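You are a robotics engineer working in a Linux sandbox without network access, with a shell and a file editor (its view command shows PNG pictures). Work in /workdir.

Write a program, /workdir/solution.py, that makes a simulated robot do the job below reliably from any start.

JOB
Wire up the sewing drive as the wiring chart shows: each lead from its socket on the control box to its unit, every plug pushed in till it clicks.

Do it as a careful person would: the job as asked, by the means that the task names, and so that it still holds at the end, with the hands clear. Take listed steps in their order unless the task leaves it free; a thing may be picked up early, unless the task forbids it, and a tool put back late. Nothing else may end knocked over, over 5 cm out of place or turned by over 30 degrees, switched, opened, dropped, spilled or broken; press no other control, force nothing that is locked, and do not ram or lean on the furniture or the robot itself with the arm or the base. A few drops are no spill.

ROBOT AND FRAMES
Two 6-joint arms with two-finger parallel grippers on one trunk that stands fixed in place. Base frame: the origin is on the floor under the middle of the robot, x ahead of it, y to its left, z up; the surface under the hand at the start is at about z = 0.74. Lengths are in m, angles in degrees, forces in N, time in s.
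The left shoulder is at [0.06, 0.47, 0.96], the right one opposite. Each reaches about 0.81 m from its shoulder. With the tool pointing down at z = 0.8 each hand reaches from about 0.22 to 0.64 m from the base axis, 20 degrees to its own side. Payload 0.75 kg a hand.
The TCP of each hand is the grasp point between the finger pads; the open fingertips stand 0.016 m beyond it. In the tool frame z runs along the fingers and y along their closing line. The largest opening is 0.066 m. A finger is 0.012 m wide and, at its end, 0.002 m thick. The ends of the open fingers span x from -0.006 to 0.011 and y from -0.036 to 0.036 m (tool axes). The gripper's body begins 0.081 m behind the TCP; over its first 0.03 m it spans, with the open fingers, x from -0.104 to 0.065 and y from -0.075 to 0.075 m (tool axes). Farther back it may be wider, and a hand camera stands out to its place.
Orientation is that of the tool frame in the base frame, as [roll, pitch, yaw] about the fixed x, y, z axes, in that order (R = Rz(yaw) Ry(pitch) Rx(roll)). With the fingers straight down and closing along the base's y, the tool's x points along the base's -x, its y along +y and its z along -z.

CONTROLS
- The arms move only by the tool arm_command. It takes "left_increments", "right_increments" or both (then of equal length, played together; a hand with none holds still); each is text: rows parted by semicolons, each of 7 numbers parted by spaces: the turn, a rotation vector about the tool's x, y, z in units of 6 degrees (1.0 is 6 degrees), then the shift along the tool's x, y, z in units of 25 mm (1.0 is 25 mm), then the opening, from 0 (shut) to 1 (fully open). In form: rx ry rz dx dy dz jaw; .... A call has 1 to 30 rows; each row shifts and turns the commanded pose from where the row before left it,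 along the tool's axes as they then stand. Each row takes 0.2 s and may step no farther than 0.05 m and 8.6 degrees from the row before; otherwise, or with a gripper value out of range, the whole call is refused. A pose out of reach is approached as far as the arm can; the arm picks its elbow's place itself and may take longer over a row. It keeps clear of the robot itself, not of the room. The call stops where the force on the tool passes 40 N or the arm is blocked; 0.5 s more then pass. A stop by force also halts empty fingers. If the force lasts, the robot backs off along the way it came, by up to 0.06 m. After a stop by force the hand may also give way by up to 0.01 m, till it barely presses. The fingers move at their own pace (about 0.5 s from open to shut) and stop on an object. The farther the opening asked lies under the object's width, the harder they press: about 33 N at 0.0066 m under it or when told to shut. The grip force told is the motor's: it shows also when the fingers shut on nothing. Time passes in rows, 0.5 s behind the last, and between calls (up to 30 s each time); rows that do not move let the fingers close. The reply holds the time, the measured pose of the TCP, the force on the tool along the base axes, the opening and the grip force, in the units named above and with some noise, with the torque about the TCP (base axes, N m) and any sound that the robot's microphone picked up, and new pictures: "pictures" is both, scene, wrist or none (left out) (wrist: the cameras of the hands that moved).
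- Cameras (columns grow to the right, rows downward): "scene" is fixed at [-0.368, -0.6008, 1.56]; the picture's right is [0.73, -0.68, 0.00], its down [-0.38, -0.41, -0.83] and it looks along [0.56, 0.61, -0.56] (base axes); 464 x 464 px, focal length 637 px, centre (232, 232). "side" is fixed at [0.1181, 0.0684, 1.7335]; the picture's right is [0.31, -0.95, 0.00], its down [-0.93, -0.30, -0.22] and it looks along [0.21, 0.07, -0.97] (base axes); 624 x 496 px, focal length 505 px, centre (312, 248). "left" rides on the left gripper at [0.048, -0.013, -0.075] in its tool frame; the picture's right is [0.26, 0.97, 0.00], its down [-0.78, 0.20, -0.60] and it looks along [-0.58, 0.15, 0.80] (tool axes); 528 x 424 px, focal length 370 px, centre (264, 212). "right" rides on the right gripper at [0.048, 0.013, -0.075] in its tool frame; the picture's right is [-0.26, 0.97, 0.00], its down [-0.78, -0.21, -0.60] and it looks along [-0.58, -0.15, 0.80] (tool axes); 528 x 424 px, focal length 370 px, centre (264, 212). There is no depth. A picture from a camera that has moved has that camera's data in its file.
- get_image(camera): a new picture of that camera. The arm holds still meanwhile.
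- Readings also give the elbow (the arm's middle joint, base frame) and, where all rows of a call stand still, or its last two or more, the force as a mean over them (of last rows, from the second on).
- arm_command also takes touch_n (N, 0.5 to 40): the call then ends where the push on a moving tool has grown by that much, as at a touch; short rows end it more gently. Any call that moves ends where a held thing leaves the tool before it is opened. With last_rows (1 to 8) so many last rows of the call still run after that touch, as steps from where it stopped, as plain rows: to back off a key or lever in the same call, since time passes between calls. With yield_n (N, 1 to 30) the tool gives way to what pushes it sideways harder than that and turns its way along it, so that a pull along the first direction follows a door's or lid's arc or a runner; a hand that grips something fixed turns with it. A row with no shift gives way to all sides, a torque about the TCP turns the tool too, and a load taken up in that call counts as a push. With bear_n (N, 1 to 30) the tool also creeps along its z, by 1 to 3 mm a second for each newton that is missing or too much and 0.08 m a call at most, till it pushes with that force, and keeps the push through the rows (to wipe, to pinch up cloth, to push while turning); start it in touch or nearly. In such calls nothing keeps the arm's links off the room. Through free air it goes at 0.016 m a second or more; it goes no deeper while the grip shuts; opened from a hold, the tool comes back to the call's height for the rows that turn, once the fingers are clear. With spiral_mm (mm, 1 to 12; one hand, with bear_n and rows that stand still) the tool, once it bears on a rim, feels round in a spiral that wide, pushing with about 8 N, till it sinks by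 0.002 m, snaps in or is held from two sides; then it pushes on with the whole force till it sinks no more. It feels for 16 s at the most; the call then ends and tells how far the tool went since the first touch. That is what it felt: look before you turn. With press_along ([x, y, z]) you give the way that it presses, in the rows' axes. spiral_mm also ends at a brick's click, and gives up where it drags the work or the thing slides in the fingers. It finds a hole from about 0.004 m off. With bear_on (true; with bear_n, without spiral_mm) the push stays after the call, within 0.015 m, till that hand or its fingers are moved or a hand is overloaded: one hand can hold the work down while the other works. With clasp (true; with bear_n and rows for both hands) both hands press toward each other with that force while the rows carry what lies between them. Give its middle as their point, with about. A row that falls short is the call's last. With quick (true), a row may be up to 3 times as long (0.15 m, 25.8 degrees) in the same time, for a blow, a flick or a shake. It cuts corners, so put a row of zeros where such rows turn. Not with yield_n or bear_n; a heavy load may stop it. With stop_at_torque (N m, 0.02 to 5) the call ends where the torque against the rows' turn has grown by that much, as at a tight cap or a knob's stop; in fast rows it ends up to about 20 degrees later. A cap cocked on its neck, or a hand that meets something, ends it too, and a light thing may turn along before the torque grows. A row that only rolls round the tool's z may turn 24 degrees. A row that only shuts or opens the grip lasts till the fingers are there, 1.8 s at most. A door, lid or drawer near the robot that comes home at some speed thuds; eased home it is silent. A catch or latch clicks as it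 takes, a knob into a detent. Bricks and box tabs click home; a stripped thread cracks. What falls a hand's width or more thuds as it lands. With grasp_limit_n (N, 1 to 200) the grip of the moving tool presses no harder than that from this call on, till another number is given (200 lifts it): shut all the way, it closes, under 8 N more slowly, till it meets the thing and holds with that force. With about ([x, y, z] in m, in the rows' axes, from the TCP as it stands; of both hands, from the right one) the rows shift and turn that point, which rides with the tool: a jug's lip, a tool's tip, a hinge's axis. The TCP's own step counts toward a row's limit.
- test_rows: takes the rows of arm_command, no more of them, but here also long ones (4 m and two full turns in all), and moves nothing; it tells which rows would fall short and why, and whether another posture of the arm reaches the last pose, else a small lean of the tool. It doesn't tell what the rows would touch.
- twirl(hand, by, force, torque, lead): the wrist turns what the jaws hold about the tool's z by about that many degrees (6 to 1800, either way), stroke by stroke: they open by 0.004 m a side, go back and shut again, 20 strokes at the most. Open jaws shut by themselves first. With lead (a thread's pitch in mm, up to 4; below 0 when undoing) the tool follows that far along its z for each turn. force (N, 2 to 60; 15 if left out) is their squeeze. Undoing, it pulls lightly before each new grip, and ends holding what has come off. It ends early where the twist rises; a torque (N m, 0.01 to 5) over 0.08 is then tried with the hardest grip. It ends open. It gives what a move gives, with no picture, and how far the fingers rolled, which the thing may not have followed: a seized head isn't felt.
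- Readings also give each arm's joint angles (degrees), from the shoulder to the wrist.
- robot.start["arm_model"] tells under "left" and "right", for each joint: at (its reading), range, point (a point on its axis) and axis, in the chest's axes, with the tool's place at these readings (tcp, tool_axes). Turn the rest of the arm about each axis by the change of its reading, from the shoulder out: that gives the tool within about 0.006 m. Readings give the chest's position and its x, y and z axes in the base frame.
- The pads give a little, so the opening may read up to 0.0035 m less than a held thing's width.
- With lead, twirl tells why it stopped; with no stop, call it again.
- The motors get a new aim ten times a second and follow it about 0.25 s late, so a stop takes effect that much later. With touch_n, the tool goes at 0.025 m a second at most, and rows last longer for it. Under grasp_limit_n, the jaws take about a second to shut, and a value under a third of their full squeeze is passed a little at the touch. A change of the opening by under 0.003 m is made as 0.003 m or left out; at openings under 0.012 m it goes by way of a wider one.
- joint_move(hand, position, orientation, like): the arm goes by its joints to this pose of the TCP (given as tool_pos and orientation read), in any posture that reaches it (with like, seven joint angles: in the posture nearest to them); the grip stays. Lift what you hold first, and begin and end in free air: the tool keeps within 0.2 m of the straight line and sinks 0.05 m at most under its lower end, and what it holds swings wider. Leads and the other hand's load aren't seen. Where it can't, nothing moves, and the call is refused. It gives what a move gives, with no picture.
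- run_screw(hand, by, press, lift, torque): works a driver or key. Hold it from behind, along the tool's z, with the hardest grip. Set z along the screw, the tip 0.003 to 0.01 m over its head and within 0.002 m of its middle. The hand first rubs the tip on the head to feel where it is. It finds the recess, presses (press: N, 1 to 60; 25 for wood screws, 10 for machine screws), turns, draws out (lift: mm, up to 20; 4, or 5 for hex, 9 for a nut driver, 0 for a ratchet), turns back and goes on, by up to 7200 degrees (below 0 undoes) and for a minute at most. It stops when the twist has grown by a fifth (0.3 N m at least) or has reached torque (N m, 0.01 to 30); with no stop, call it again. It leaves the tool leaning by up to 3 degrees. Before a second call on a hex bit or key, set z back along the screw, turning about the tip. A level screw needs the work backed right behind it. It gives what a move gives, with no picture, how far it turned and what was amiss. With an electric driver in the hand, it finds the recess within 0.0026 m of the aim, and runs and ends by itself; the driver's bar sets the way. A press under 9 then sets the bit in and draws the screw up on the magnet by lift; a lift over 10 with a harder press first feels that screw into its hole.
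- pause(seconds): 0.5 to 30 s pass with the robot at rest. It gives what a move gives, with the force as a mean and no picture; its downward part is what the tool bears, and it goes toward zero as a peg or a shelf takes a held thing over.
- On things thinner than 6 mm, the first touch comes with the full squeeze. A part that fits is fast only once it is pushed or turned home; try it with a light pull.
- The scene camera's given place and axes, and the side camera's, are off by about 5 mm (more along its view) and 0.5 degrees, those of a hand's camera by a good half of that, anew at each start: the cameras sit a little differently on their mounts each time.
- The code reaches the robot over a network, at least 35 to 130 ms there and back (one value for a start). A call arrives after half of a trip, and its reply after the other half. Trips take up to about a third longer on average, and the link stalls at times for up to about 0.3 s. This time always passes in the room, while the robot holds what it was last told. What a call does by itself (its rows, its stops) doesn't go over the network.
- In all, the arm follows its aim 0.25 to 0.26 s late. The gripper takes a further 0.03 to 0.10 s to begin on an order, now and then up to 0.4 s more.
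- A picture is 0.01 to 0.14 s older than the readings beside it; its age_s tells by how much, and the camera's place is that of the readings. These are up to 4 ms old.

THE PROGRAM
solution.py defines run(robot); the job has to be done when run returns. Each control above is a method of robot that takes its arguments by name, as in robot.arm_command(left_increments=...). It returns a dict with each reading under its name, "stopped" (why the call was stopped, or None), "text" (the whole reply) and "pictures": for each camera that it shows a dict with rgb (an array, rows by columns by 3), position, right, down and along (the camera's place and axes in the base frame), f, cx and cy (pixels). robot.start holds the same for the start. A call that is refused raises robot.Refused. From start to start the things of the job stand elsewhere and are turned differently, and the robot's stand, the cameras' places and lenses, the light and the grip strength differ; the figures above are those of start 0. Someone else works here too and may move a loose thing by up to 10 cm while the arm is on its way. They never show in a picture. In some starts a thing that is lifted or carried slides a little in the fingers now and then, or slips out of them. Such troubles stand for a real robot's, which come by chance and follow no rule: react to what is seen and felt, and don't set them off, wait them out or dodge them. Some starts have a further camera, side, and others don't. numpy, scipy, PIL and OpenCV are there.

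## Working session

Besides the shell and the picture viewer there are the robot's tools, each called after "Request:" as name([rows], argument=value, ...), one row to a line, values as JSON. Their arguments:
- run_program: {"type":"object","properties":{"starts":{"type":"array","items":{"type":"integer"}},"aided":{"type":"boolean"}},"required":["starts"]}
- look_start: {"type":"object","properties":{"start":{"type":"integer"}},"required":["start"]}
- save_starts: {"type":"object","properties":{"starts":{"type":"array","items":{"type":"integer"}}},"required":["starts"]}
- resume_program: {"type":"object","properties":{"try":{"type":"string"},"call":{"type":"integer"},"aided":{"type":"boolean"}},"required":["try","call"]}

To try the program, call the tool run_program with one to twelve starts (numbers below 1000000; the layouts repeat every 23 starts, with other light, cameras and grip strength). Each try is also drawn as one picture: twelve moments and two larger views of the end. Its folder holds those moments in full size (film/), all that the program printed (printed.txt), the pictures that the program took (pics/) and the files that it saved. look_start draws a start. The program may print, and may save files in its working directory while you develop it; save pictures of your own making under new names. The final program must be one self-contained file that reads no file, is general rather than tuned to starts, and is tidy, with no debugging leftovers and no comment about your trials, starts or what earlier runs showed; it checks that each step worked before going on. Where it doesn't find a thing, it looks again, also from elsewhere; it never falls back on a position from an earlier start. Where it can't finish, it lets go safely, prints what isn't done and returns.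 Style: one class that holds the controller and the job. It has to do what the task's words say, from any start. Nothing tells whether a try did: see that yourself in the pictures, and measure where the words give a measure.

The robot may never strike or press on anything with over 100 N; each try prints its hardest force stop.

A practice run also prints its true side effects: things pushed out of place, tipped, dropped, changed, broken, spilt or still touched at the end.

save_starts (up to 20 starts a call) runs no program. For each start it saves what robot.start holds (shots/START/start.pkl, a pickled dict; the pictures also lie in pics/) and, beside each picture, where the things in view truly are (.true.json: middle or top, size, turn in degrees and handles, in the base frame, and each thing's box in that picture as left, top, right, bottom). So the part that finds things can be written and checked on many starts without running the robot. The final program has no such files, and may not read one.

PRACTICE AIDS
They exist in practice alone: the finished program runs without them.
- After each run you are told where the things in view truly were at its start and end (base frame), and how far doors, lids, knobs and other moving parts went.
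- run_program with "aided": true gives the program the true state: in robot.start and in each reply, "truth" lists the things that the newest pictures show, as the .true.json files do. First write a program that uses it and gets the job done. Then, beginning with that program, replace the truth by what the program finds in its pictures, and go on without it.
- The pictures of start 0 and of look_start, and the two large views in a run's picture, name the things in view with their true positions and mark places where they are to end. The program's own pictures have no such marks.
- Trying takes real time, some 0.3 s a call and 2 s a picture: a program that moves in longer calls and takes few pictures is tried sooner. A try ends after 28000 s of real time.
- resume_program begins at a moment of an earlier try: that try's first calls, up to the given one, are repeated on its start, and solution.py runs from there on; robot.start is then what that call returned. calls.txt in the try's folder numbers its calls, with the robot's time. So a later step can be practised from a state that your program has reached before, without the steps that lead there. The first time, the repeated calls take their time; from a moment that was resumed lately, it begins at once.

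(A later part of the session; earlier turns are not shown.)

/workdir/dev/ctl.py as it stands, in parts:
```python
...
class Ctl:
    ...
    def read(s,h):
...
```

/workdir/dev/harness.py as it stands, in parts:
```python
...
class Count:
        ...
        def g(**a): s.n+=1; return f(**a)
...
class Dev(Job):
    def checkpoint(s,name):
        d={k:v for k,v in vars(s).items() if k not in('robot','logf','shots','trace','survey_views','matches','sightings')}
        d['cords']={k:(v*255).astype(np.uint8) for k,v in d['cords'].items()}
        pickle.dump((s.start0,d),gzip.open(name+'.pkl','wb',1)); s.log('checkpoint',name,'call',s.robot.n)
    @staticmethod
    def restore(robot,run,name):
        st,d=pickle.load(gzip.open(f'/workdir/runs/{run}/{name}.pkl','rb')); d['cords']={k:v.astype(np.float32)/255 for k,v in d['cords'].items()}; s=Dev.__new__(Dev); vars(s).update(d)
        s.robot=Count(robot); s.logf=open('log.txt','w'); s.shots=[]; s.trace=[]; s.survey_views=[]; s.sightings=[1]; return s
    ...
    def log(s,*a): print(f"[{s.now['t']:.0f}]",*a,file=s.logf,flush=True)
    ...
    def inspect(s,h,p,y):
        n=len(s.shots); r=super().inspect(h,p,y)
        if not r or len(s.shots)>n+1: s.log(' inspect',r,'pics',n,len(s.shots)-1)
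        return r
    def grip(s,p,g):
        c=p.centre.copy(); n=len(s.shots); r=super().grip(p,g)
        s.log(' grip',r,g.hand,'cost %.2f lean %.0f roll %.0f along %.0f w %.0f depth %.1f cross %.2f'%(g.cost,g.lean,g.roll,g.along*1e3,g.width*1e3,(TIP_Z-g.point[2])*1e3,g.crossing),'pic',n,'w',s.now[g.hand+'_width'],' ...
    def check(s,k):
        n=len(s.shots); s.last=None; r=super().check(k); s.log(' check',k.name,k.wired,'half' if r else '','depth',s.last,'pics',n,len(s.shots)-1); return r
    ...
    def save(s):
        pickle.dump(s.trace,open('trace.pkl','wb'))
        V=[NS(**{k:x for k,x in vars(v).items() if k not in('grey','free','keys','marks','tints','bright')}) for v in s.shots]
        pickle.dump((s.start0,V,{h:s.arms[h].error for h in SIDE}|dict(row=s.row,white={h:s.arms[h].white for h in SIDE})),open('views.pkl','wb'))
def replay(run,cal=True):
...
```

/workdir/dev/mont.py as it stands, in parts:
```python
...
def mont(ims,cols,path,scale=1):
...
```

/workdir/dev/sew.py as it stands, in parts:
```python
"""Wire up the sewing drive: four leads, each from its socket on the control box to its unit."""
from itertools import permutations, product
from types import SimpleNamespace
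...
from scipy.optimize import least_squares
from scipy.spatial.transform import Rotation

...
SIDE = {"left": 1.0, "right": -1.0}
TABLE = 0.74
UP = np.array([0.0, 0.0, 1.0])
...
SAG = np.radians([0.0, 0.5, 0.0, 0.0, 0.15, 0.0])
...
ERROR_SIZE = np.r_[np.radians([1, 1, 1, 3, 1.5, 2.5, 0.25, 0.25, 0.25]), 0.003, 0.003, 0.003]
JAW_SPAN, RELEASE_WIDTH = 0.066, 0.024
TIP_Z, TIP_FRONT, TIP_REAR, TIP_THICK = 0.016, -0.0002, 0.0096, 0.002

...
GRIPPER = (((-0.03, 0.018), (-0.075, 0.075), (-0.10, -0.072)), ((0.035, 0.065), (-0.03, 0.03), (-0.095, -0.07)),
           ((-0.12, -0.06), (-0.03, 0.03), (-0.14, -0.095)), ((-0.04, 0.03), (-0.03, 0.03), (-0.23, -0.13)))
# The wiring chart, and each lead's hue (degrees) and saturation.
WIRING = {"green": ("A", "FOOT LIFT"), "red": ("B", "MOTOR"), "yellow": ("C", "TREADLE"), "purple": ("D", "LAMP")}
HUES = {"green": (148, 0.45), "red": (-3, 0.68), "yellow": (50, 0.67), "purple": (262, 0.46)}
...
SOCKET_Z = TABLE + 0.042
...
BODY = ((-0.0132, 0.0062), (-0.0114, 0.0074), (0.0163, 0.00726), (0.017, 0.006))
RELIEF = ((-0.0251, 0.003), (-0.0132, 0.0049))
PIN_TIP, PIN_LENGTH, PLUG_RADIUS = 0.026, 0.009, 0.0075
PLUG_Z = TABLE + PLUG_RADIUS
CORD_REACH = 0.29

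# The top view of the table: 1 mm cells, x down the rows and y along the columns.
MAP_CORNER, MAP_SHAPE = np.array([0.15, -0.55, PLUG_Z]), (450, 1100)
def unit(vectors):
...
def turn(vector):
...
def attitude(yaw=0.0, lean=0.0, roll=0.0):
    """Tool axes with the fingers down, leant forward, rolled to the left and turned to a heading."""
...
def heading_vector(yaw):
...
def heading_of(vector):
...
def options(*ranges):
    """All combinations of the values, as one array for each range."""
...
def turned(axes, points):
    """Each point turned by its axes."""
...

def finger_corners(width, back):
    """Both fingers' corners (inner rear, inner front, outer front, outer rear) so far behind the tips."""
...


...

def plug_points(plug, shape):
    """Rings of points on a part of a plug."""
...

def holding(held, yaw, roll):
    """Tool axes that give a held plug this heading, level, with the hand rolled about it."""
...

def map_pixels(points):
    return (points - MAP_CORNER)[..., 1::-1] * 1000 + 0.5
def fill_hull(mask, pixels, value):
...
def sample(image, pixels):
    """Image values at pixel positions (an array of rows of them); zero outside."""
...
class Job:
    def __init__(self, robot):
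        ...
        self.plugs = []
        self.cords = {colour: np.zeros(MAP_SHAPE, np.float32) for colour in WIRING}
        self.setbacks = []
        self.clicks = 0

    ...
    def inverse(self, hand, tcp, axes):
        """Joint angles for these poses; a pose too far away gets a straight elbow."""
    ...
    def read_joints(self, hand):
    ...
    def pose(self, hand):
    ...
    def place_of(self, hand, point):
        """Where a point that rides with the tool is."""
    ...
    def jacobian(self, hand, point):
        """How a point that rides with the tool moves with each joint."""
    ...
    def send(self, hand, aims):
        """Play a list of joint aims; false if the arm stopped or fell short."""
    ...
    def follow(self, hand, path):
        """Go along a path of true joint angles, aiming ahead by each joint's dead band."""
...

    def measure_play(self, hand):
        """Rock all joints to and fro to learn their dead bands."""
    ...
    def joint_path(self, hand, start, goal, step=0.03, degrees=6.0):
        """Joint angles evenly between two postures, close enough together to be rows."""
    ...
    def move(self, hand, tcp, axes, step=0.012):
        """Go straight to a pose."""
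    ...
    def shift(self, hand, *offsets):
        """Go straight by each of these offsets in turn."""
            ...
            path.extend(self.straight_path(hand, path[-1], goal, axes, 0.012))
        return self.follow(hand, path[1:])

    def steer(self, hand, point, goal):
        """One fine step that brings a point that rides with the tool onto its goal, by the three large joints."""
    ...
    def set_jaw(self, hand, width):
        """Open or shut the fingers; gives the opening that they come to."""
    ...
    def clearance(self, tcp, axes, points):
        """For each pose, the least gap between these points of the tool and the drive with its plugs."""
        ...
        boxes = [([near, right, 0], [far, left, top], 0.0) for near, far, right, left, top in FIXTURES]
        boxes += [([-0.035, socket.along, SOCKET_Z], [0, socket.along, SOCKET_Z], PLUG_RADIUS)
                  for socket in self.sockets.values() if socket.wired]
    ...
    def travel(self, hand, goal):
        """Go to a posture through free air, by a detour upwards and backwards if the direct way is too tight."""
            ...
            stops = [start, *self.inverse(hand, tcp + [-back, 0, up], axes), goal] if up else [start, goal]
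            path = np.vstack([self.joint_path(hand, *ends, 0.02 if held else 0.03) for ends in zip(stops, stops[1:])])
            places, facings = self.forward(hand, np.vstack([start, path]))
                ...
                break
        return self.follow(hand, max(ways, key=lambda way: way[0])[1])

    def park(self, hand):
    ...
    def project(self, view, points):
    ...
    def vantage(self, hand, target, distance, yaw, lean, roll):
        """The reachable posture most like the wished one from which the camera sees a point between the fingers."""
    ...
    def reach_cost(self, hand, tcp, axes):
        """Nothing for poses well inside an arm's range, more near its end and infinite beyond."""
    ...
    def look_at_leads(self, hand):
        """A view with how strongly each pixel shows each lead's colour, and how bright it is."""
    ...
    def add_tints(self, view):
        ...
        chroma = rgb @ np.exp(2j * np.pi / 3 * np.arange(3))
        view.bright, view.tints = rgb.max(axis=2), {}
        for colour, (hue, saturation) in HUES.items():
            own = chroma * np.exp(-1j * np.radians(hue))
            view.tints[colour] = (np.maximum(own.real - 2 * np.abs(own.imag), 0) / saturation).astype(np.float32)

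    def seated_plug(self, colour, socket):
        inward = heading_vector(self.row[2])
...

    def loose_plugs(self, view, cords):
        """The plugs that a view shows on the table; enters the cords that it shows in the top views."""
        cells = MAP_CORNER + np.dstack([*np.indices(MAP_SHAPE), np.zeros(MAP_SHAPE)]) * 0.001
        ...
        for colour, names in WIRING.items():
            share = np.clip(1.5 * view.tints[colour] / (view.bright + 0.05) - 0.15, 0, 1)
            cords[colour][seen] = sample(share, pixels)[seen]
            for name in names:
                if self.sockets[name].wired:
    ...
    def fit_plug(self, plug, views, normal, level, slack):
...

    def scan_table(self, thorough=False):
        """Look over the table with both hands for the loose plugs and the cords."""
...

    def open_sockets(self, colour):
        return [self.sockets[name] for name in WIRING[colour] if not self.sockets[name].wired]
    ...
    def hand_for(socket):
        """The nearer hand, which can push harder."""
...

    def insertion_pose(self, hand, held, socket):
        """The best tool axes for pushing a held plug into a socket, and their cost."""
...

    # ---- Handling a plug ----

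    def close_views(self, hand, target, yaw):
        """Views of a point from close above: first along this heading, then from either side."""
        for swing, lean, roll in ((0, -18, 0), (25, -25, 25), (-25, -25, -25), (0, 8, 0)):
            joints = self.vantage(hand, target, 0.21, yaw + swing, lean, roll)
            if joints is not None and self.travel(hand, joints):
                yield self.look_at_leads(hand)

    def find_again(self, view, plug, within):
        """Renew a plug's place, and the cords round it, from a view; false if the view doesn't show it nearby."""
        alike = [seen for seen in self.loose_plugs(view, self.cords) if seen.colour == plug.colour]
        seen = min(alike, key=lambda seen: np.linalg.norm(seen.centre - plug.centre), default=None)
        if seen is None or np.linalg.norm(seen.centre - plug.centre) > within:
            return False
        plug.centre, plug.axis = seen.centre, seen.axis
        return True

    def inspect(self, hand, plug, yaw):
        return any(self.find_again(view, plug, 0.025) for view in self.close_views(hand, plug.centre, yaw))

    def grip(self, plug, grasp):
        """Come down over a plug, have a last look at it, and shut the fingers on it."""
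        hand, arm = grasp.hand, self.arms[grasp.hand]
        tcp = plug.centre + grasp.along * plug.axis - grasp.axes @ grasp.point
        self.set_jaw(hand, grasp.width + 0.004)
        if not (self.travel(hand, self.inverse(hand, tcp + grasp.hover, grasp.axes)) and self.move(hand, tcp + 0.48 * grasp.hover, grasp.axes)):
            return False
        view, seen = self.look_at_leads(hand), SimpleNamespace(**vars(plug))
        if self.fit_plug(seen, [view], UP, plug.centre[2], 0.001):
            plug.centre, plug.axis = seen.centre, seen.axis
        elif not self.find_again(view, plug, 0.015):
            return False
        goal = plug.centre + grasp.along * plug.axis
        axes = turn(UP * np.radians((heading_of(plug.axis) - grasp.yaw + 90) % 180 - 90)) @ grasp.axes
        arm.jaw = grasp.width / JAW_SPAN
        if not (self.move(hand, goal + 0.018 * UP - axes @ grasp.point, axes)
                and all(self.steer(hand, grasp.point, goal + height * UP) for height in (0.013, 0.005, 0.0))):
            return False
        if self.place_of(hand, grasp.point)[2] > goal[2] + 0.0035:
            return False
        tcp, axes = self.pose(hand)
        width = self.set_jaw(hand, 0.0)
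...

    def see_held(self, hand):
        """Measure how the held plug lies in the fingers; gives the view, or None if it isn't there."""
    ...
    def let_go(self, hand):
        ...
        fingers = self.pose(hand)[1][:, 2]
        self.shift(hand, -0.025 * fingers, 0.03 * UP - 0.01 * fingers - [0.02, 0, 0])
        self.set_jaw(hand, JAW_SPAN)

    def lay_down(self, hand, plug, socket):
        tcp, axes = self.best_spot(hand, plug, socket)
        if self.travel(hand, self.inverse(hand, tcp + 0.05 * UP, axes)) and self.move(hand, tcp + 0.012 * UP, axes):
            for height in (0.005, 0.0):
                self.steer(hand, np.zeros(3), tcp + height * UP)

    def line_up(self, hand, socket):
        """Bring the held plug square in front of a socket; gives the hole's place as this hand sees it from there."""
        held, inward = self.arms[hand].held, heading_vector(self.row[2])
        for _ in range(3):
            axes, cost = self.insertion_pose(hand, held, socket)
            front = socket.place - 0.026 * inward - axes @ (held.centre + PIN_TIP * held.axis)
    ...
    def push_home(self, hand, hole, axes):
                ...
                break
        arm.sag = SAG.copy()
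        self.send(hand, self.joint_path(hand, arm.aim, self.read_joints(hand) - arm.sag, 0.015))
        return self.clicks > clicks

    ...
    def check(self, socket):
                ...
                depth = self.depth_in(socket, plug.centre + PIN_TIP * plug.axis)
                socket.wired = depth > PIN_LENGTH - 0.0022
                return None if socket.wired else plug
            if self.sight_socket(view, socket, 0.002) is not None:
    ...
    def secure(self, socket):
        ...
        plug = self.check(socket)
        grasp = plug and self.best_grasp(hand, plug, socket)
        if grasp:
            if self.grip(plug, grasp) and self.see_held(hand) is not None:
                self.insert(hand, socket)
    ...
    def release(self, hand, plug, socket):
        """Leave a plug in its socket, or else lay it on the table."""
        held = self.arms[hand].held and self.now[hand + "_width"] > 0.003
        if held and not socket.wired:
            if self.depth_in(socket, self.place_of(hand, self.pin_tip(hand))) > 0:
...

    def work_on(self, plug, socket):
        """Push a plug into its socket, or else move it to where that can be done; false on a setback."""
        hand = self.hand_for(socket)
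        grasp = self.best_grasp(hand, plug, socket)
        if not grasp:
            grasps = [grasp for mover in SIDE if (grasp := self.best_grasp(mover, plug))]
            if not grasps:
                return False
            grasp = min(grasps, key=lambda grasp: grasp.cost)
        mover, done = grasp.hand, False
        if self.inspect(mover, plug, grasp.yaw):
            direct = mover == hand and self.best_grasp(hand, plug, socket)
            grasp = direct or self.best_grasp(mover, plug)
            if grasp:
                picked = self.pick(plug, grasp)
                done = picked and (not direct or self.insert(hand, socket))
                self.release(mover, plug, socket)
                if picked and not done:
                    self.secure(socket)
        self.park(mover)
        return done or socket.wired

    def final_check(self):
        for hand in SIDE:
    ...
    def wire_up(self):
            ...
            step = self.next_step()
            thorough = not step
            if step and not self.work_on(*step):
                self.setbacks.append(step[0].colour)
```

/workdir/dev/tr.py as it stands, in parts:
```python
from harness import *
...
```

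View /workdir/v/a.png

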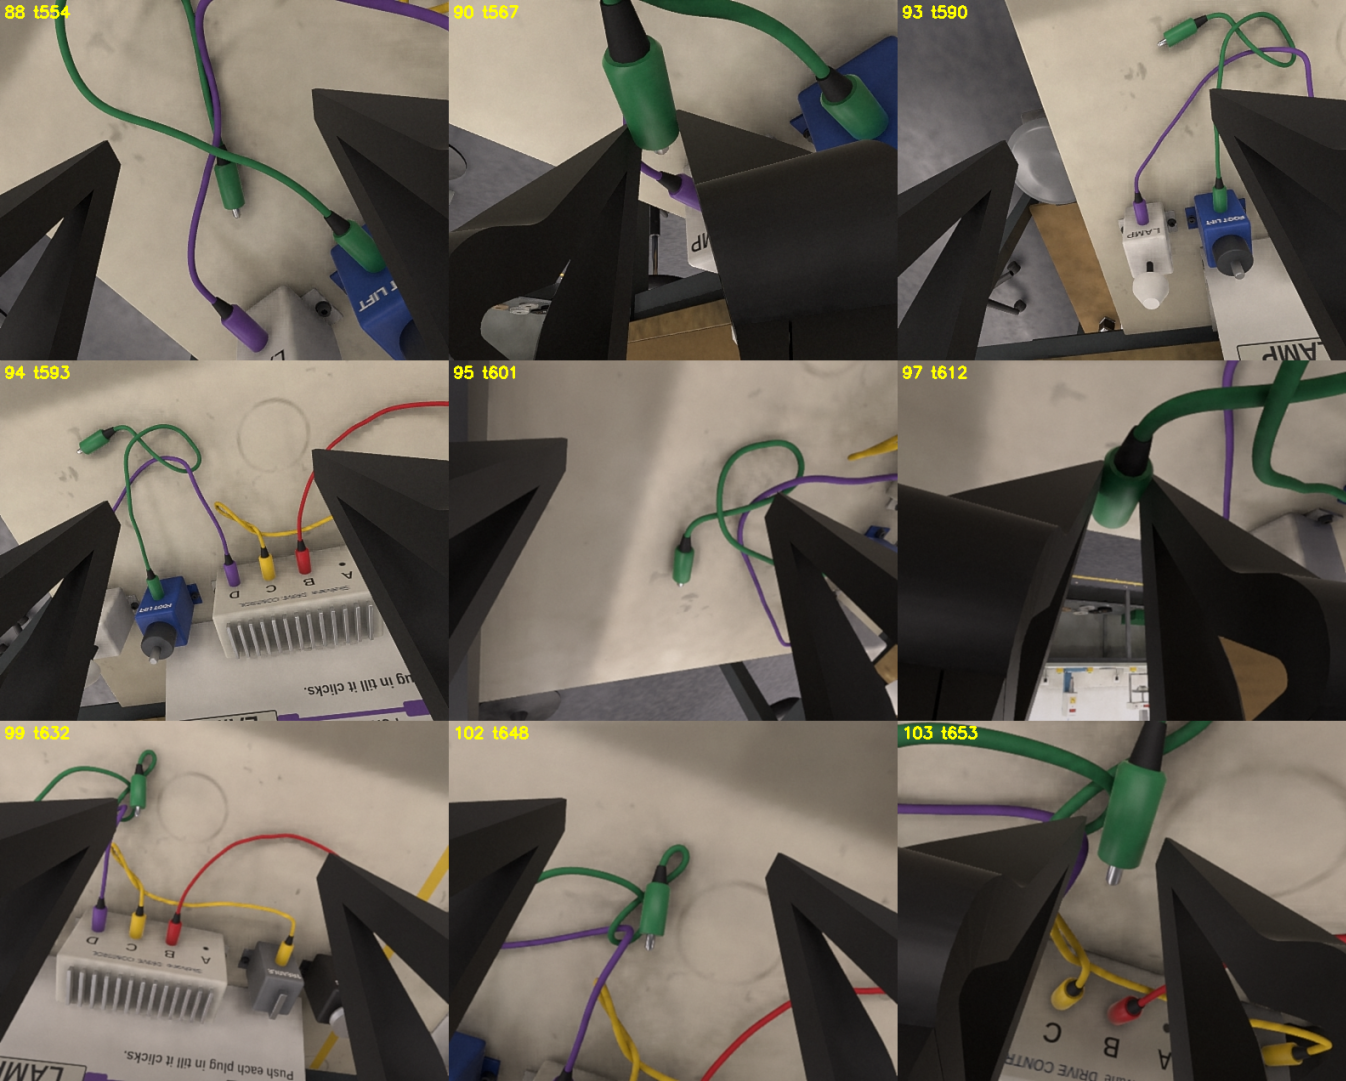

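```bash
cd /workdir/dev; cp sew.py sew_v3.py
python3 - <<'E'
s=open('sew.py').read()
def rep(a,b,n=1):
    global s
    assert s.count(a)>=1,a
    s=s.replace(a,b)
def between(a,b,new):
    global s
    i=s.index(a); j=s.index(b,i); s=s[:i]+new+s[j:]
rep("from scipy.spatial.transform","from scipy.spatial import cKDTree\nfrom scipy.spatial.transform")
rep("from itertools import permutations, product","from itertools import product")
rep("JAW_SPAN, RELEASE_WIDTH = 0.066, 0.024\nTIP_Z, TIP_FRONT, TIP_REAR, TIP_THICK = 0.016, -0.0002, 0.0096, 0.002",
'''JAW_SPAN, RELEASE_WIDTH, GRIP_WIDTH = 0.066, 0.024, 0.0135
TIP_Z = 0.016
# A finger's rear, front, inner and outer face: where each is at the tip, and how it slopes behind it.
FINGER = np.array([[0.0096, 0.202], [-0.0002, -0.351], [0.0, 0.096], [0.002, 0.436]])''')
between("def finger_corners","def plug_points",'''def finger_faces(width, back):
    """Where a finger's rear, front, inner and outer faces are so far behind its tip."""
    rear, front, inner, outer = (tip + slope * back for tip, slope in FINGER)
    return rear, front, inner + width / 2, outer + width / 2


def finger_corners(width, back):
    """Both fingers' corners (inner rear, inner front, outer front, outer rear) so far behind the tips."""
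    rear, front, inner, outer = finger_faces(width, back)
    finger = np.c_[[rear, front, front, rear], [inner, inner, outer, outer], np.full(4, TIP_Z - back)]
    return np.array([finger, finger * [1, -1, 1]])


def gripper_points(width):
    """Points all over the gripper, in the tool's frame."""
    corners = np.array([finger_corners(width, back) for back in np.arange(0.0, 0.073, 0.008)])
    fingers = np.linspace(corners[:, :, ::2], corners[:, :, 1::2], 4).reshape(-1, 3)
    return np.vstack([fingers] + [options(np.linspace(*x, 3), np.linspace(*y, 5), z).T for x, y, z in GRIPPER])


def intrusion(points, tcp, axes, width):
    """For each pose, how much of these points lies in or between the fingers; about 3 for a cord under their tips."""
    x, y, z = np.moveaxis((points - tcp[:, None]) @ axes, -1, 0)
    rear, front, _, outer = finger_faces(width[:, None], TIP_Z - z)
    inside = np.minimum.reduce([rear - x, x - front, outer - np.abs(y), 3 * (TIP_Z - z)])
    return np.maximum(inside + 0.001, 0).sum(axis=1) / 0.08


''')
between("def holding","def map_pixels",'''def holding(axis, yaw, roll):
    """Tool axes that give a direction in the tool's frame this heading, level, with the hand rolled about it."""
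    up = unit(axis[2] * axis - UP)
    angles = np.stack(np.broadcast_arrays(roll, yaw), axis=-1)
    return Rotation.from_euler("xz", angles, degrees=True).as_matrix() @ np.array([axis, np.cross(up, axis), up])


''')
rep('''        self.cords = {colour: np.zeros(MAP_SHAPE, np.float32) for colour in WIRING}
        self.setbacks = []
''','''        self.views = []
        self.begun = set()
        self.setbacks = dict.fromkeys(WIRING, 0)
        self.dice = np.random.default_rng(0)
''')
rep('''    def measure_play(''','''    def strain(self, hand):
        """How far something has held the tool back since the arm last hung free."""
        return np.linalg.norm(self.jacobian(hand, np.zeros(3)) @ (self.arms[hand].sag - SAG))

    def hang_free(self, hand):
        """With nothing touching the tool, what is left of the joints' lag is a drift of the commanded pose."""
        arm = self.arms[hand]
        arm.aim, arm.sag = arm.aim + arm.sag - SAG, SAG.copy()

    def relax(self, hand):
        """Stop pushing or pulling, and stay in place."""
        self.arms[hand].sag = SAG.copy()
        self.send(hand, self.joint_path(hand, self.arms[hand].aim, self.read_joints(hand) - SAG, 0.015))

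    def lead(self, hand, path):
        """Go along a path; with a plug in the hand bit by bit, giving up if its cord catches."""
        for part in np.array_split(path, (len(path) + 2) // 3 if self.arms[hand].held else 1):
            if not self.follow(hand, part):
                return False
            if self.arms[hand].held and self.strain(hand) > 0.016:
                self.relax(hand)
                return False
        self.hang_free(hand)
        return True

    def measure_play(''')
rep('''        return self.follow(hand, path[1:])
''','''        return self.lead(hand, path[1:])
''')
rep("return self.follow(hand, max(ways, key=lambda way: way[0])[1])","return self.lead(hand, max(ways, key=lambda way: way[0])[1])")
rep("self.joint_path(hand, *ends, 0.02 if held else 0.03)","self.joint_path(hand, *ends, 0.015 if held else 0.03)")
rep("[-0.035, socket.along, SOCKET_Z]","[-0.037, socket.along, SOCKET_Z]")
rep('''view.bright, view.tints = rgb.max(axis=2), {}''','''view.bright, view.tints, view.shares = rgb.max(axis=2), {}, {}''')
rep('''/ saturation).astype(np.float32)
''','''/ saturation).astype(np.float32)
            view.shares[colour] = np.clip(1.5 * view.tints[colour] / (view.bright + 0.05) - 0.15, 0, 1)
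''')
rep('''    def loose_plugs(self, view, cords):
        """The plugs that a view shows on the table; enters the cords that it shows in the top views."""''','''    def loose_plugs(self, view):
        """The plugs that a view shows on the table."""''')
rep('''            share = np.clip(1.5 * view.tints[colour] / (view.bright + 0.05) - 0.15, 0, 1)
            cords[colour][seen] = sample(share, pixels)[seen]
''','''            share = view.shares[colour].copy()
''')
between("    def scan_table","    def open_sockets",'''    def scan_table(self, thorough):
        """Look over the table with both hands for the loose plugs and the cords."""
        # Where each view is aimed (x, and y towards the hand's own side), and its yaw and lean.
        stations = [(0.46, 0.27, 0, -8), (0.46, 0.07, 0, -8)]
        if thorough:
            stations += [(0.30, 0.02, -25, -25), (0.44, 0.16, 25, -20), (0.32, 0.22, 0, -25), (0.42, 0.36, -15, -20)]
        self.views, self.plugs = [], []
        for hand, side in SIDE.items():
            for x, y, yaw, lean in stations:
                target = np.array([x + self.row[0] - 0.5, side * y + 0.6 * self.row[1], TABLE])
                joints = self.vantage(hand, target, 0.40, side * yaw, lean, 0)
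                if joints is not None and self.travel(hand, joints):
                    self.views.append(self.look_at_leads(hand))
            self.park(hand)
        for plug in sorted((plug for view in self.views for plug in self.loose_plugs(view)), key=lambda plug: -plug.score - plug.match):
            alike = [other for other in self.plugs if other.colour == plug.colour]
            if len(alike) < len(self.open_sockets(plug.colour)) and all(np.linalg.norm(other.centre - plug.centre) > 0.014 for other in alike):
                self.plugs.append(plug)

    def clutter(self, plug, middle, extent, cell, votes):
        """Points round a place at which the views agree on cords or plugs other than this plug, and how many views do at least."""
        x, y = (np.arange(-half, half, cell) for half in extent)
        points = np.stack(np.meshgrid(TABLE + np.arange(0.002, 0.06, 0.004), middle[0] + x, middle[1] + y, indexing="ij"), axis=-1)
        points = points[..., [1, 2, 0]].reshape(len(points), -1, 3)
        solid, count = np.ones(points.shape[:2], bool), np.zeros(points.shape[:2], int)
        for view in self.views:
            foreign = np.max([share for colour, share in view.shares.items() if colour != plug.colour], axis=0) > 0.4
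            tinted = cv2.dilate((foreign | (view.shares[plug.colour] > 0.4)).astype(np.uint8), np.ones((3, 3), np.uint8))
            telling = view.free.copy()
            fill_hull(telling, self.project(view, plug_points(plug, ((-0.05, 0.009), (-0.025, 0.005), (0.02, 0.0095), (-0.015, 0.0095)))), 0)
            pixels = self.project(view, points)
            seen = sample(telling | (view.free & foreign), pixels) > 0
            solid &= ~seen | (sample(tinted, pixels) > 0)
            count += seen
        return points[solid & (count >= votes) & ((points[..., :2] - self.row[:2]) @ heading_vector(self.row[2])[:2] < 0)]

''')
between("    def insertion_pose","    # ---- Handling a plug",'''    def tightness(self, tcp, axes, width, wish):
        """Nothing for poses that keep the wished gap to the drive, more for tighter ones and infinite where they would touch."""
        gap = self.clearance(tcp, axes, gripper_points(width))
        return np.where(gap > 0.0025, (np.maximum(wish - gap, 0) / 0.003)**2, np.inf)

    def insertion_pose(self, hand, held, socket):
        """The best tool axes for pushing a held plug into a socket, and their cost."""
        roll = np.arange(-36.0, 37.0, 3.0)
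        axes = holding(held.axis, self.row[2], roll)
        tcp = self.seated_plug(None, socket).centre - axes @ held.centre
        cost = sum(self.reach_cost(hand, tcp - back * heading_vector(self.row[2]), axes) for back in (0.0, 0.04))
        cost += 0.5 * (roll / 30)**2 + self.tightness(tcp, axes, RELEASE_WIDTH, 0.006)
        return axes[cost.argmin()], cost.min()

    def grasp_options(self, hand, plug, socket):
        """Ways to take a plug, as arrays, with what speaks against each apart from the things round it."""
        if socket:
            leans = (18, 21, 24, 27, 30)
            flip, lean, roll, along, width = options([0], leans, range(-16, 17, 4), np.arange(-6, 6, 2) / 1000, (0.021, 0.028))
            later = [self.insertion_pose(hand, SimpleNamespace(centre=np.array([0.004, 0, 0.011]), axis=attitude(0, angle)[0]), socket)[1]
                     for angle in leans]
            cost = np.interp(lean, leans, np.minimum(later, 99)) + 0.2 * ((lean - 22) / 8)**2 + 0.3 * (along / 0.006)**2
            lean = lean + np.degrees(np.arcsin(plug.axis[2]))
        else:
            flip, lean, roll, along, width = options((0, 180), range(-20, 41, 10), range(-24, 25, 8),
                                                     (-0.04, -0.031, -0.019, -0.008, -0.004, 0.001, 0.006, 0.011), (0.021, 0.028))
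            cost = flip / 200 + 0.2 * ((lean - 10) / 20)**2 + np.where(along < BODY[0][0], 1.0 - 20 * along, 0.3 * (along / 0.012)**2)
        yaw = heading_of(plug.axis) + flip
        axes = attitude(yaw, lean, roll)
        # The cord sinks to the table behind the plug, and what is gripped goes as deep between the tips as the table lets it.
        goal = plug.centre + along[:, None] * plug.axis - 0.12 * np.maximum(RELIEF[0][0] - along, 0)[:, None] * UP
        rear, front, _, outer = finger_faces(width, 0.0)
        drop = np.abs(axes[:, 2, 0]) * (rear - front) / 2 + np.abs(axes[:, 2, 1]) * outer
        depth = np.minimum((goal[:, 2] - TABLE - 0.0007 - drop) / -axes[:, 2, 2], 0.007)
        point = [(rear + front) / 2, 0.0, TIP_Z] - depth[:, None] * UP
        tcp = goal - turned(axes, point)
        cost += sum(self.reach_cost(hand, tcp - back * axes[..., 2], axes) for back in (0.0, HOVER))
        cost += (np.maximum(0.005 - depth, 0) / (0.002 if socket else 0.004))**2 + 0.2 * (roll / 16)**2 + 0.15 * (width < 0.025)
        cost += 0.2 * self.setbacks[plug.colour] * self.dice.random(len(cost))
        cost[depth < 0.0015] = np.inf
        return SimpleNamespace(cost=cost, tcp=tcp, axes=axes, point=point, offset=(goal - plug.centre) @ holding(-np.eye(3)[0], heading_of(plug.axis), 0),
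                               along=along, width=width, yaw=yaw, lean=lean, roll=roll)

    def best_grasp(self, hand, plug, socket=None):
        """The best way to take a plug and draw it from under cords, for a socket or else just to move it; None if there is none."""
        ways, points = self.grasp_options(hand, plug, socket), plug.clutter
        fit = np.flatnonzero(ways.cost < 8)
        ways.cost[fit] += intrusion(points, ways.tcp[fit], ways.axes[fit], ways.width[fit])
        fit = np.array([index for along in np.unique(ways.along) for these in [fit[ways.along[fit] == along]]
                        for index in these[np.argsort(ways.cost[these])[:12]]], int)
        if not len(fit):
            return None
        tcp, axes, on_body = ways.tcp[fit], ways.axes[fit], ways.along[fit] > BODY[0][0]
        base = ways.cost[fit] + np.max([self.tightness(tcp - back * axes[..., 2], axes, width, 0.008)
                                        for back, width in ((0, GRIP_WIDTH), (0, 0.028), (0.025, 0.032), (HOVER, 0.032))], axis=0)
        ahead, away = unit(plug.axis * [1, 1, 0]), -heading_vector(self.row[2])
        draws = [length * ahead for length in (0.0, -0.02, -0.04, 0.02, 0.04, -0.065)] + [0.03 * away, 0.065 * away, 0.04 * (away - ahead)]
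        costs = []
        for draw in draws:
            along, across, above = ((points - plug.centre - draw) @ np.array([ahead, np.cross(UP, ahead), UP]).T).T
            cover = ((along > -0.04) & (along < 0.028) & (np.abs(across) < 0.014) & (above > 0.003)).sum() / 40
            cost = base + min(cover, 2.5) + 6 * np.linalg.norm(draw) + np.where(on_body | (np.linalg.norm(draw) > 0.05), 0, np.inf)
            if draw.any():
                tip = plug.centre + draw + PIN_TIP * plug.axis
                blocked = self.clearance(tip[None], np.eye(3)[None], np.zeros((1, 3)))[0] < 0.004 or tip[0] < 0.25
                cost += sum(0.25 * intrusion(points, tcp + share * draw, axes, np.full(len(fit), GRIP_WIDTH)) for share in (0.3, 0.65, 1.0))
                cost += np.maximum(*(self.tightness(tcp + share * draw, axes, GRIP_WIDTH, 0.005) for share in (0.5, 1.0)))
                cost += np.maximum(self.reach_cost(hand, tcp + draw, axes) - 0.5, 0) + 99 * blocked
            costs.append(cost)
        draw, best = np.unravel_index(np.argmin(costs), np.shape(costs))
        if np.min(costs) > (3.0 if socket else 25.0):
            return None
        grasp = SimpleNamespace(hand=hand, draw=draws[draw], **{name: values[fit[best]] for name, values in vars(ways).items()})
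        grasp.cost = np.min(costs)
        return grasp

    def other_end(self, plug):
        """Where the cord leaves the lead's other plug, if that is known."""
        ends = [self.seated_plug(plug.colour, self.sockets[name]) for name in WIRING[plug.colour] if self.sockets[name].wired]
        ends += [other for other in self.plugs if other.colour == plug.colour and other is not plug]
        return cord_end(ends[0]) if ends else None

    def best_spot(self, hand, plug, socket):
        """Where to lay the held plug, clear of the cords, so that the socket's hand can take it well."""
        held = self.arms[hand].held
        x, y, yaw, roll = options(np.arange(0.27, self.row[0] - 0.08, 0.02), self.row[1] + np.arange(-0.26, 0.27, 0.02),
                                  (0, 20, -20, 40, -40, 65, -65, 100, -100, 140, -140, 180), (-16, 0, 16))
        # A plug that hangs askew in the fingers is put down askew.
        lean = np.clip(np.arcsin(held.axis[2]), -0.4, 0.6)
        axes = holding(np.cos(lean) * unit(held.axis * [1, 1, 0]) + np.sin(lean) * UP, yaw, roll)
        spots = np.c_[x, y, np.full(len(x), PLUG_Z)]
        tcp = spots - axes @ held.centre
        outline = np.vstack([finger_corners(RELEASE_WIDTH, 0.0).reshape(-1, 3), plug_points(held, RELIEF + BODY + ((PIN_TIP, 0.0025),))])
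        tcp[:, 2] = TABLE + 0.0007 - (axes[:, 2] @ outline.T).min(axis=1)
        cost = self.reach_cost(hand, tcp, axes) + self.reach_cost(hand, tcp + HOVER * UP, axes) + 0.3 * (roll / 16)**2
        taker = self.hand_for(socket)
        cost += sum(np.minimum(self.reach_cost(taker, spots + [0, -SIDE[taker] * rolled, 0.012], attitude(yaw, 22)), 1.5) for rolled in (0.0, 0.025, 0.05))
        clutter = self.clutter(plug, np.array([0.36, self.row[1]]), (0.15, 0.31), 0.003, 1)
        gaps = cKDTree(np.vstack([clutter[:, :2], [9, 9]])).query(spots[:, :2] + 0.005 * heading_vector(yaw)[:, :2])[0]
        cost += (np.maximum(0.035 - gaps, 0) / 0.022)**2 + 0.3 * (yaw / 50)**2 + 0.1 * self.setbacks[plug.colour] * self.dice.random(len(x))
        cost += np.linalg.norm(spots - plug.centre, axis=1) + 2 * np.linalg.norm(spots - socket.place, axis=1)
        anchor = self.other_end(plug)
        if anchor is not None:
            span = spots + RELIEF[0][0] * heading_vector(yaw) - anchor
            fixed = len(self.open_sockets(plug.colour)) == 1
            cost += (np.maximum(np.linalg.norm(span, axis=1) - CORD_REACH + 0.05, 0) / (0.025 if fixed else 0.1))**2
            # The plug stays on its own side of its mate, and points away from it rather than at it.
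            side = np.sign(2 * socket.along - sum(self.sockets[name].along for name in WIRING[plug.colour]))
            cost += (np.maximum(0.09 - side * span[:, 1], 0) / 0.05)**2 - 0.3 * (unit(span) * heading_vector(yaw)).sum(axis=1)
        best = cost.argmin()
        return tcp[best], axes[best]

    def pairs_of(self, colour):
        """A lead's loose plugs, each with the socket on its side, so that the cord won't cross itself."""
        plugs = sorted((plug for plug in self.plugs if plug.colour == colour), key=lambda plug: cord_end(plug)[1])
        sockets = sorted(self.open_sockets(colour), key=lambda socket: socket.along)
        if len(plugs) == 1:
            sockets.sort(key=lambda socket: np.linalg.norm(socket.place - plugs[0].centre))
        return list(zip(plugs, sockets))

    def burial(self, colour, other):
        """How much it would hinder another lead if this one's cord were to lie across it."""
        right, left = sorted(self.sockets[name].place[1] for name in WIRING[colour])
        pairs = self.pairs_of(other)
        covered = sum(right - 0.03 < plug.centre[1] < left + 0.03 for plug, _ in pairs)
        return covered * (0.3 + 3 * max((abs(plug.centre[1] - socket.place[1]) for plug, socket in pairs), default=0))

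    def next_step(self):
        """The loose plug to take next and its socket: a begun lead first, and never a plug that has to pass its mate."""
        steps = []
        for colour in WIRING:
            pairs = self.pairs_of(colour)
            cost = sum(self.burial(colour, other) - self.burial(other, colour) for other in WIRING)
            cost += 2 * self.setbacks[colour] - 8 * (colour in self.begun) + 5 * (len(self.open_sockets(colour)) - len(pairs))
            choices = []
            for place, (plug, socket) in enumerate(pairs):
                plug.clutter = self.clutter(plug, plug.centre, (0.09, 0.09), 0.0025, 2)
                grasp = self.best_grasp(self.hand_for(socket), plug, socket)
                room = (socket.place[1] - pairs[1 - place][0].centre[1]) * (1 if place else -1) if len(pairs) == 2 else 1.0
                choices.append(((grasp.cost if grasp else 3.0) + (max(0.17 - room, 0) / 0.04)**2, plug, socket))
            steps += [(cost + 0.3 * own_cost, plug, socket) for own_cost, plug, socket in sorted(choices, key=lambda choice: choice[0])[:1]]
        return min(steps, key=lambda step: step[0])[1:] if steps else None

''')
rep("CORD_REACH = 0.29\n","CORD_REACH = 0.29\nHOVER = 0.055\n")
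rep("def holding(",'''def cord_end(plug):
    return plug.centre + RELIEF[0][0] * plug.axis


def holding(''')
between("    def close_views","    def see_held",'''    def close_views(self, hand, target, yaw):
        """Views of a point from close above, from several sides."""
        for swing, lean, roll in ((0, -25, 15), (0, 0, -15), (30, -25, -25), (-30, -5, 25)):
            joints = self.vantage(hand, target, 0.21, yaw + swing, lean, roll)
            if joints is not None and self.travel(hand, joints):
                yield self.look_at_leads(hand)

    def find_again(self, view, plug, within):
        """Renew a plug's place from a view; false if the view doesn't show it nearby."""
        alike = [seen for seen in self.loose_plugs(view) if seen.colour == plug.colour]
        seen = min(alike, key=lambda seen: np.linalg.norm(seen.centre - plug.centre), default=None)
        if seen is None or np.linalg.norm(seen.centre - plug.centre) > within:
            return False
        plug.centre, plug.axis = seen.centre, seen.axis
        return True

    def inspect(self, hand, plug, yaw):
        """Look closely at a plug, and from a second side if anything lies near it; false if it is gone."""
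        found = False
        for count, view in enumerate(self.close_views(hand, plug.centre, yaw)):
            self.views.append(view)
            found = found or self.find_again(view, plug, 0.012)
            plug.clutter = self.clutter(plug, plug.centre, (0.09, 0.09), 0.0025, 2)
            if found and (count or not (np.linalg.norm((plug.clutter - plug.centre)[:, :2], axis=1) < 0.035).any()):
                break
        return found

    def grip(self, plug, grasp):
        """Come down along the fingers over a plug, have a last look at it, and shut them on it."""
        hand, arm, axes = grasp.hand, self.arms[grasp.hand], grasp.axes
        self.set_jaw(hand, grasp.width + 0.004)
        if not (self.travel(hand, self.inverse(hand, grasp.tcp - HOVER * axes[:, 2], axes)) and self.move(hand, grasp.tcp - 0.026 * axes[:, 2], axes)):
            return False
        view, seen = self.look_at_leads(hand), SimpleNamespace(**vars(plug))
        if self.fit_plug(seen, [view], UP, plug.centre[2], 0.001) or self.find_again(view, seen, 0.015):
            swing = turn(UP * np.radians((heading_of(seen.axis) - heading_of(plug.axis) + 90) % 180 - 90))
        elif grasp.along < BODY[0][0]:
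            seen, swing = plug, np.eye(3)
        else:
            return False
        goal, axes = seen.centre + swing @ (grasp.tcp + axes @ grasp.point - plug.centre), swing @ axes
        plug.centre, plug.axis, arm.jaw = seen.centre, seen.axis, grasp.width / JAW_SPAN
        if not self.move(hand, goal - 0.019 * axes[:, 2] - axes @ grasp.point, axes):
            return False
        for back in (0.013, 0.005, 0.0, 0.0, 0.0):
            if not self.steer(hand, grasp.point, goal - back * axes[:, 2]) or self.strain(hand) > 0.014:
                break
            if np.linalg.norm(self.place_of(hand, grasp.point) - goal) < 0.0018:
                break
        if self.place_of(hand, grasp.point)[2] > goal[2] + 0.003:
            self.relax(hand)
            return False
        tcp, axes = self.pose(hand)
        width = self.set_jaw(hand, 0.0)
        if not (0.0115 < width < 0.016 if grasp.along > BODY[0][0] else 0.001 < width < 0.016):
            return False
        arm.held = SimpleNamespace(colour=plug.colour, centre=(plug.centre - tcp) @ axes, axis=plug.axis @ axes)
        return True

    def pick(self, plug, grasp):
        """Take a plug, draw it from under any cords and, if it is held by its body, lift it and see how it lies in the fingers."""
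        hand, fingers = grasp.hand, grasp.axes[:, 2]
        if not self.grip(plug, grasp) or grasp.draw.any() and not self.shift(hand, -0.002 * fingers, grasp.draw):
            return False
        return grasp.along < BODY[0][0] or self.shift(hand, -0.065 * fingers) and self.see_held(hand) is not None

''')
rep('''        self.shift(hand, -0.025 * fingers, 0.03 * UP - 0.01 * fingers - [0.02, 0, 0])''','''        self.shift(hand, -0.045 * fingers, 0.025 * UP - [0.01, 0, 0])''')
between("    def lay_down","    def line_up",'''    def lay_down(self, hand, plug, socket):
        """Carry the held plug to a free spot, or as far as its cord lets it go, and lower it onto the table."""
        tcp, axes = self.best_spot(hand, plug, socket)
        if not self.travel(hand, self.inverse(hand, tcp + HOVER * UP, axes)):
            here, axes = self.pose(hand)
            tcp = np.r_[min(here[0], self.row[0] - 0.07), here[1], tcp[2] + 0.004]
        if self.move(hand, tcp + 0.012 * UP, axes):
            for height in (0.005, 0.0):
                self.steer(hand, np.zeros(3), tcp + height * UP)

''')
rep('''        arm.sag = SAG.copy()
        self.send(hand, self.joint_path(hand, arm.aim, self.read_joints(hand) - arm.sag, 0.015))
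        return self.clicks''','''        self.relax(hand)
        return self.clicks''')
rep('''                socket.wired = depth > PIN_LENGTH - 0.0022
''','''                socket.wired &= bool(depth > PIN_LENGTH - 0.003)
''')
rep('''        grasp = plug and self.best_grasp(hand, plug, socket)
        if grasp:
''','''        if not plug:
            return
        plug.clutter = np.zeros((0, 3))
        grasp = self.best_grasp(hand, plug, socket)
        if grasp:
''')
rep('''        held = self.arms[hand].held and self.now[hand + "_width"] > 0.003
        if held and not socket.wired:''','''        held = self.arms[hand].held and self.now[hand + "_width"] > 0.003
        if held and not socket.wired and self.pose(hand)[0][2] > TABLE + 0.03:''')
between("    def work_on","    def final_check",'''    def work_on(self, plug, socket):
        """Push a plug into its socket, or else move it to where that can be done; false on a setback."""
        hand, done = self.hand_for(socket), False
        eager = self.setbacks[plug.colour] % 3 != 2
        grasps = [eager and self.best_grasp(hand, plug, socket)]
        if not grasps[0]:
            grasps = [grasp for mover in SIDE if (grasp := self.best_grasp(mover, plug))]
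        first = min(grasps, key=lambda grasp: grasp.cost - (grasp.hand == hand), default=None)
        mover = first.hand if first else "left" if plug.centre[1] > 0 else "right"
        if self.inspect(mover, plug, first.yaw if first else 0):
            direct = eager and mover == hand and self.best_grasp(hand, plug, socket)
            grasp = direct or self.best_grasp(mover, plug)
            if grasp:
                picked = self.pick(plug, grasp)
                done = picked and (not direct or self.insert(hand, socket))
                self.release(mover, plug, socket)
                if picked and not done:
                    self.secure(socket)
        self.park(mover)
        return done or socket.wired

''')
rep('''            thorough = not step
            if step and not self.work_on(*step):
                self.setbacks.append(step[0].colour)
''','''            thorough = not step
            if step:
                self.begun.add(step[0].colour)
                self.setbacks[step[0].colour] += not self.work_on(*step)
''')
rep("offset=(goal - plug.centre) @ holding(-np.eye(3)[0], heading_of(plug.axis), 0),\n                               along","along")
open('sew.py','w').write(s)
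h=open('harness.py').read()
h=h.replace("        d['cords']={k:(v*255).astype(np.uint8) for k,v in d['cords'].items()}\n","        d['views']=[]\n").replace(" d['cords']={k:v.astype(np.float32)/255 for k,v in d['cords'].items()};","")
h=h.replace("depth %.1f cross %.2f'","depth %.1f draw %s'").replace("g.crossing)","(g.draw[:2]*1e3).round())").replace("'tints','bright')","'tints','bright','shares')")
h=h.replace("    def check(s,k):","    def lead(s,h,p):\n        r=super().lead(h,p)\n        if not r: s.log(' ! SNAG',h,[\"snag\"],s.pose(h)[0].round(3))\n        return r\n    def check(s,k):")
h=h.replace("if not r or len(s.shots)>n+1: s.log(' inspect'","if not r or len(s.shots)>n+2: s.log(' inspect'")
open('harness.py','w').write(h)
E
cat > t.py <<'E'
from harness import *; from mont import *
ims=[]
for run,a,col,sock,wired in (('024_start2',45,'yellow','C',['B','MOTOR','TREADLE']),('024_start2',75,'green','A',['B','MOTOR','TREADLE','D','LAMP','FOOT LIFT']),('024_start2',87,'green','A',['B','MOTOR','TREADLE','D','LAMP','FOOT LIFT']),('024_start4',61,'green','A',['C','TREADLE','D','LAMP','FOOT LIFT'])):
    j,V=replay(run)
    for w in wired: j.sockets[w].wired=True
    j.views=V[a:a+5]
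    for v in j.views: j.add_tints(v)
    v=j.views[-1]; p=[p for p in j.loose_plugs(v) if p.colour==col][0]; t=time.time()
    p.clutter=j.clutter(p,p.centre,(.09,.09),.0025,2); print(len(p.clutter),'%.2f'%(time.time()-t))
    im=v.rgb.copy()
    for q,P in zip(j.project(v,p.clutter),p.clutter): z=(P[2]-.74)/.06; cv2.circle(im,tuple(q.astype(int)),1,(int(255*z),0,int(255*(1-z))),-1)
    for h,s in ((j.hand_for(j.sockets[sock]),j.sockets[sock]),('left',None),('right',None)):
        t=time.time(); g=j.best_grasp(h,p,s); print(h,bool(s),g and (round(g.cost,2),g.lean,g.roll,g.along,g.width,round(g.yaw-heading_of(p.axis)),g.draw.round(3)),'%.2f'%(time.time()-t))
    ims.append(im); T=np.full((424,528,3),230,np.uint8)
    for P in p.clutter[np.argsort(p.clutter[:,2])]: z=(P[2]-.74)/.06; d=(P-p.centre)*2200; cv2.circle(T,(int(264+d[1]),int(212+d[0])),2,(int(255*z),0,int(255*(1-z))),-1)
    d=p.axis*2200*.026; cv2.arrowedLine(T,(int(264-d[1]),int(212-d[0])),(int(264+d[1]),int(212+d[0])),(0,150,0),3); ims.append(T)
mont(ims,4,'/workdir/v/a.png',.72)
E
python3 t.py
```

```text
2576 0.02
right True None 0.04
left False (np.float64(1.47), np.float64(0.0), np.float64(-16.0), np.float64(0.001), np.float64(0.021), 0, array([0.01 , 0.017, 0.   ])) 0.89
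right False (np.float64(7.93), np.float64(30.0), np.float64(0.0), np.float64(-0.04), np.float64(0.021), 0, array([-0.065, -0.001, -0.   ])) 0.18
1827 0.02
left True None 0.04
left False None 0.01
right False (np.float64(2.06), np.float64(40.0), np.float64(-8.0), np.float64(-0.008), np.float64(0.021), 0, array([-0.013,  0.015, -0.   ])) 0.82
1748 0.02
left True None 0.04
left False None 0.01
right False (np.float64(6.72), np.float64(20.0), np.float64(8.0), np.float64(-0.04), np.float64(0.021), 0, array([-0.065, -0.001, -0.   ])) 0.70
3821 0.02
left True None 0.63
left False (np.float64(1.91), np.float64(10.0), np.float64(-16.0), np.float64(0.011), np.float64(0.021), 0, array([ 0.039,  0.009, -0.   ])) 0.79
right False (np.float64(1.04), np.float64(10.0), np.float64(-8.0), np.float64(0.011), np.float64(0.021), 0, array([ 0.039,  0.009, -0.   ])) 0.97
```

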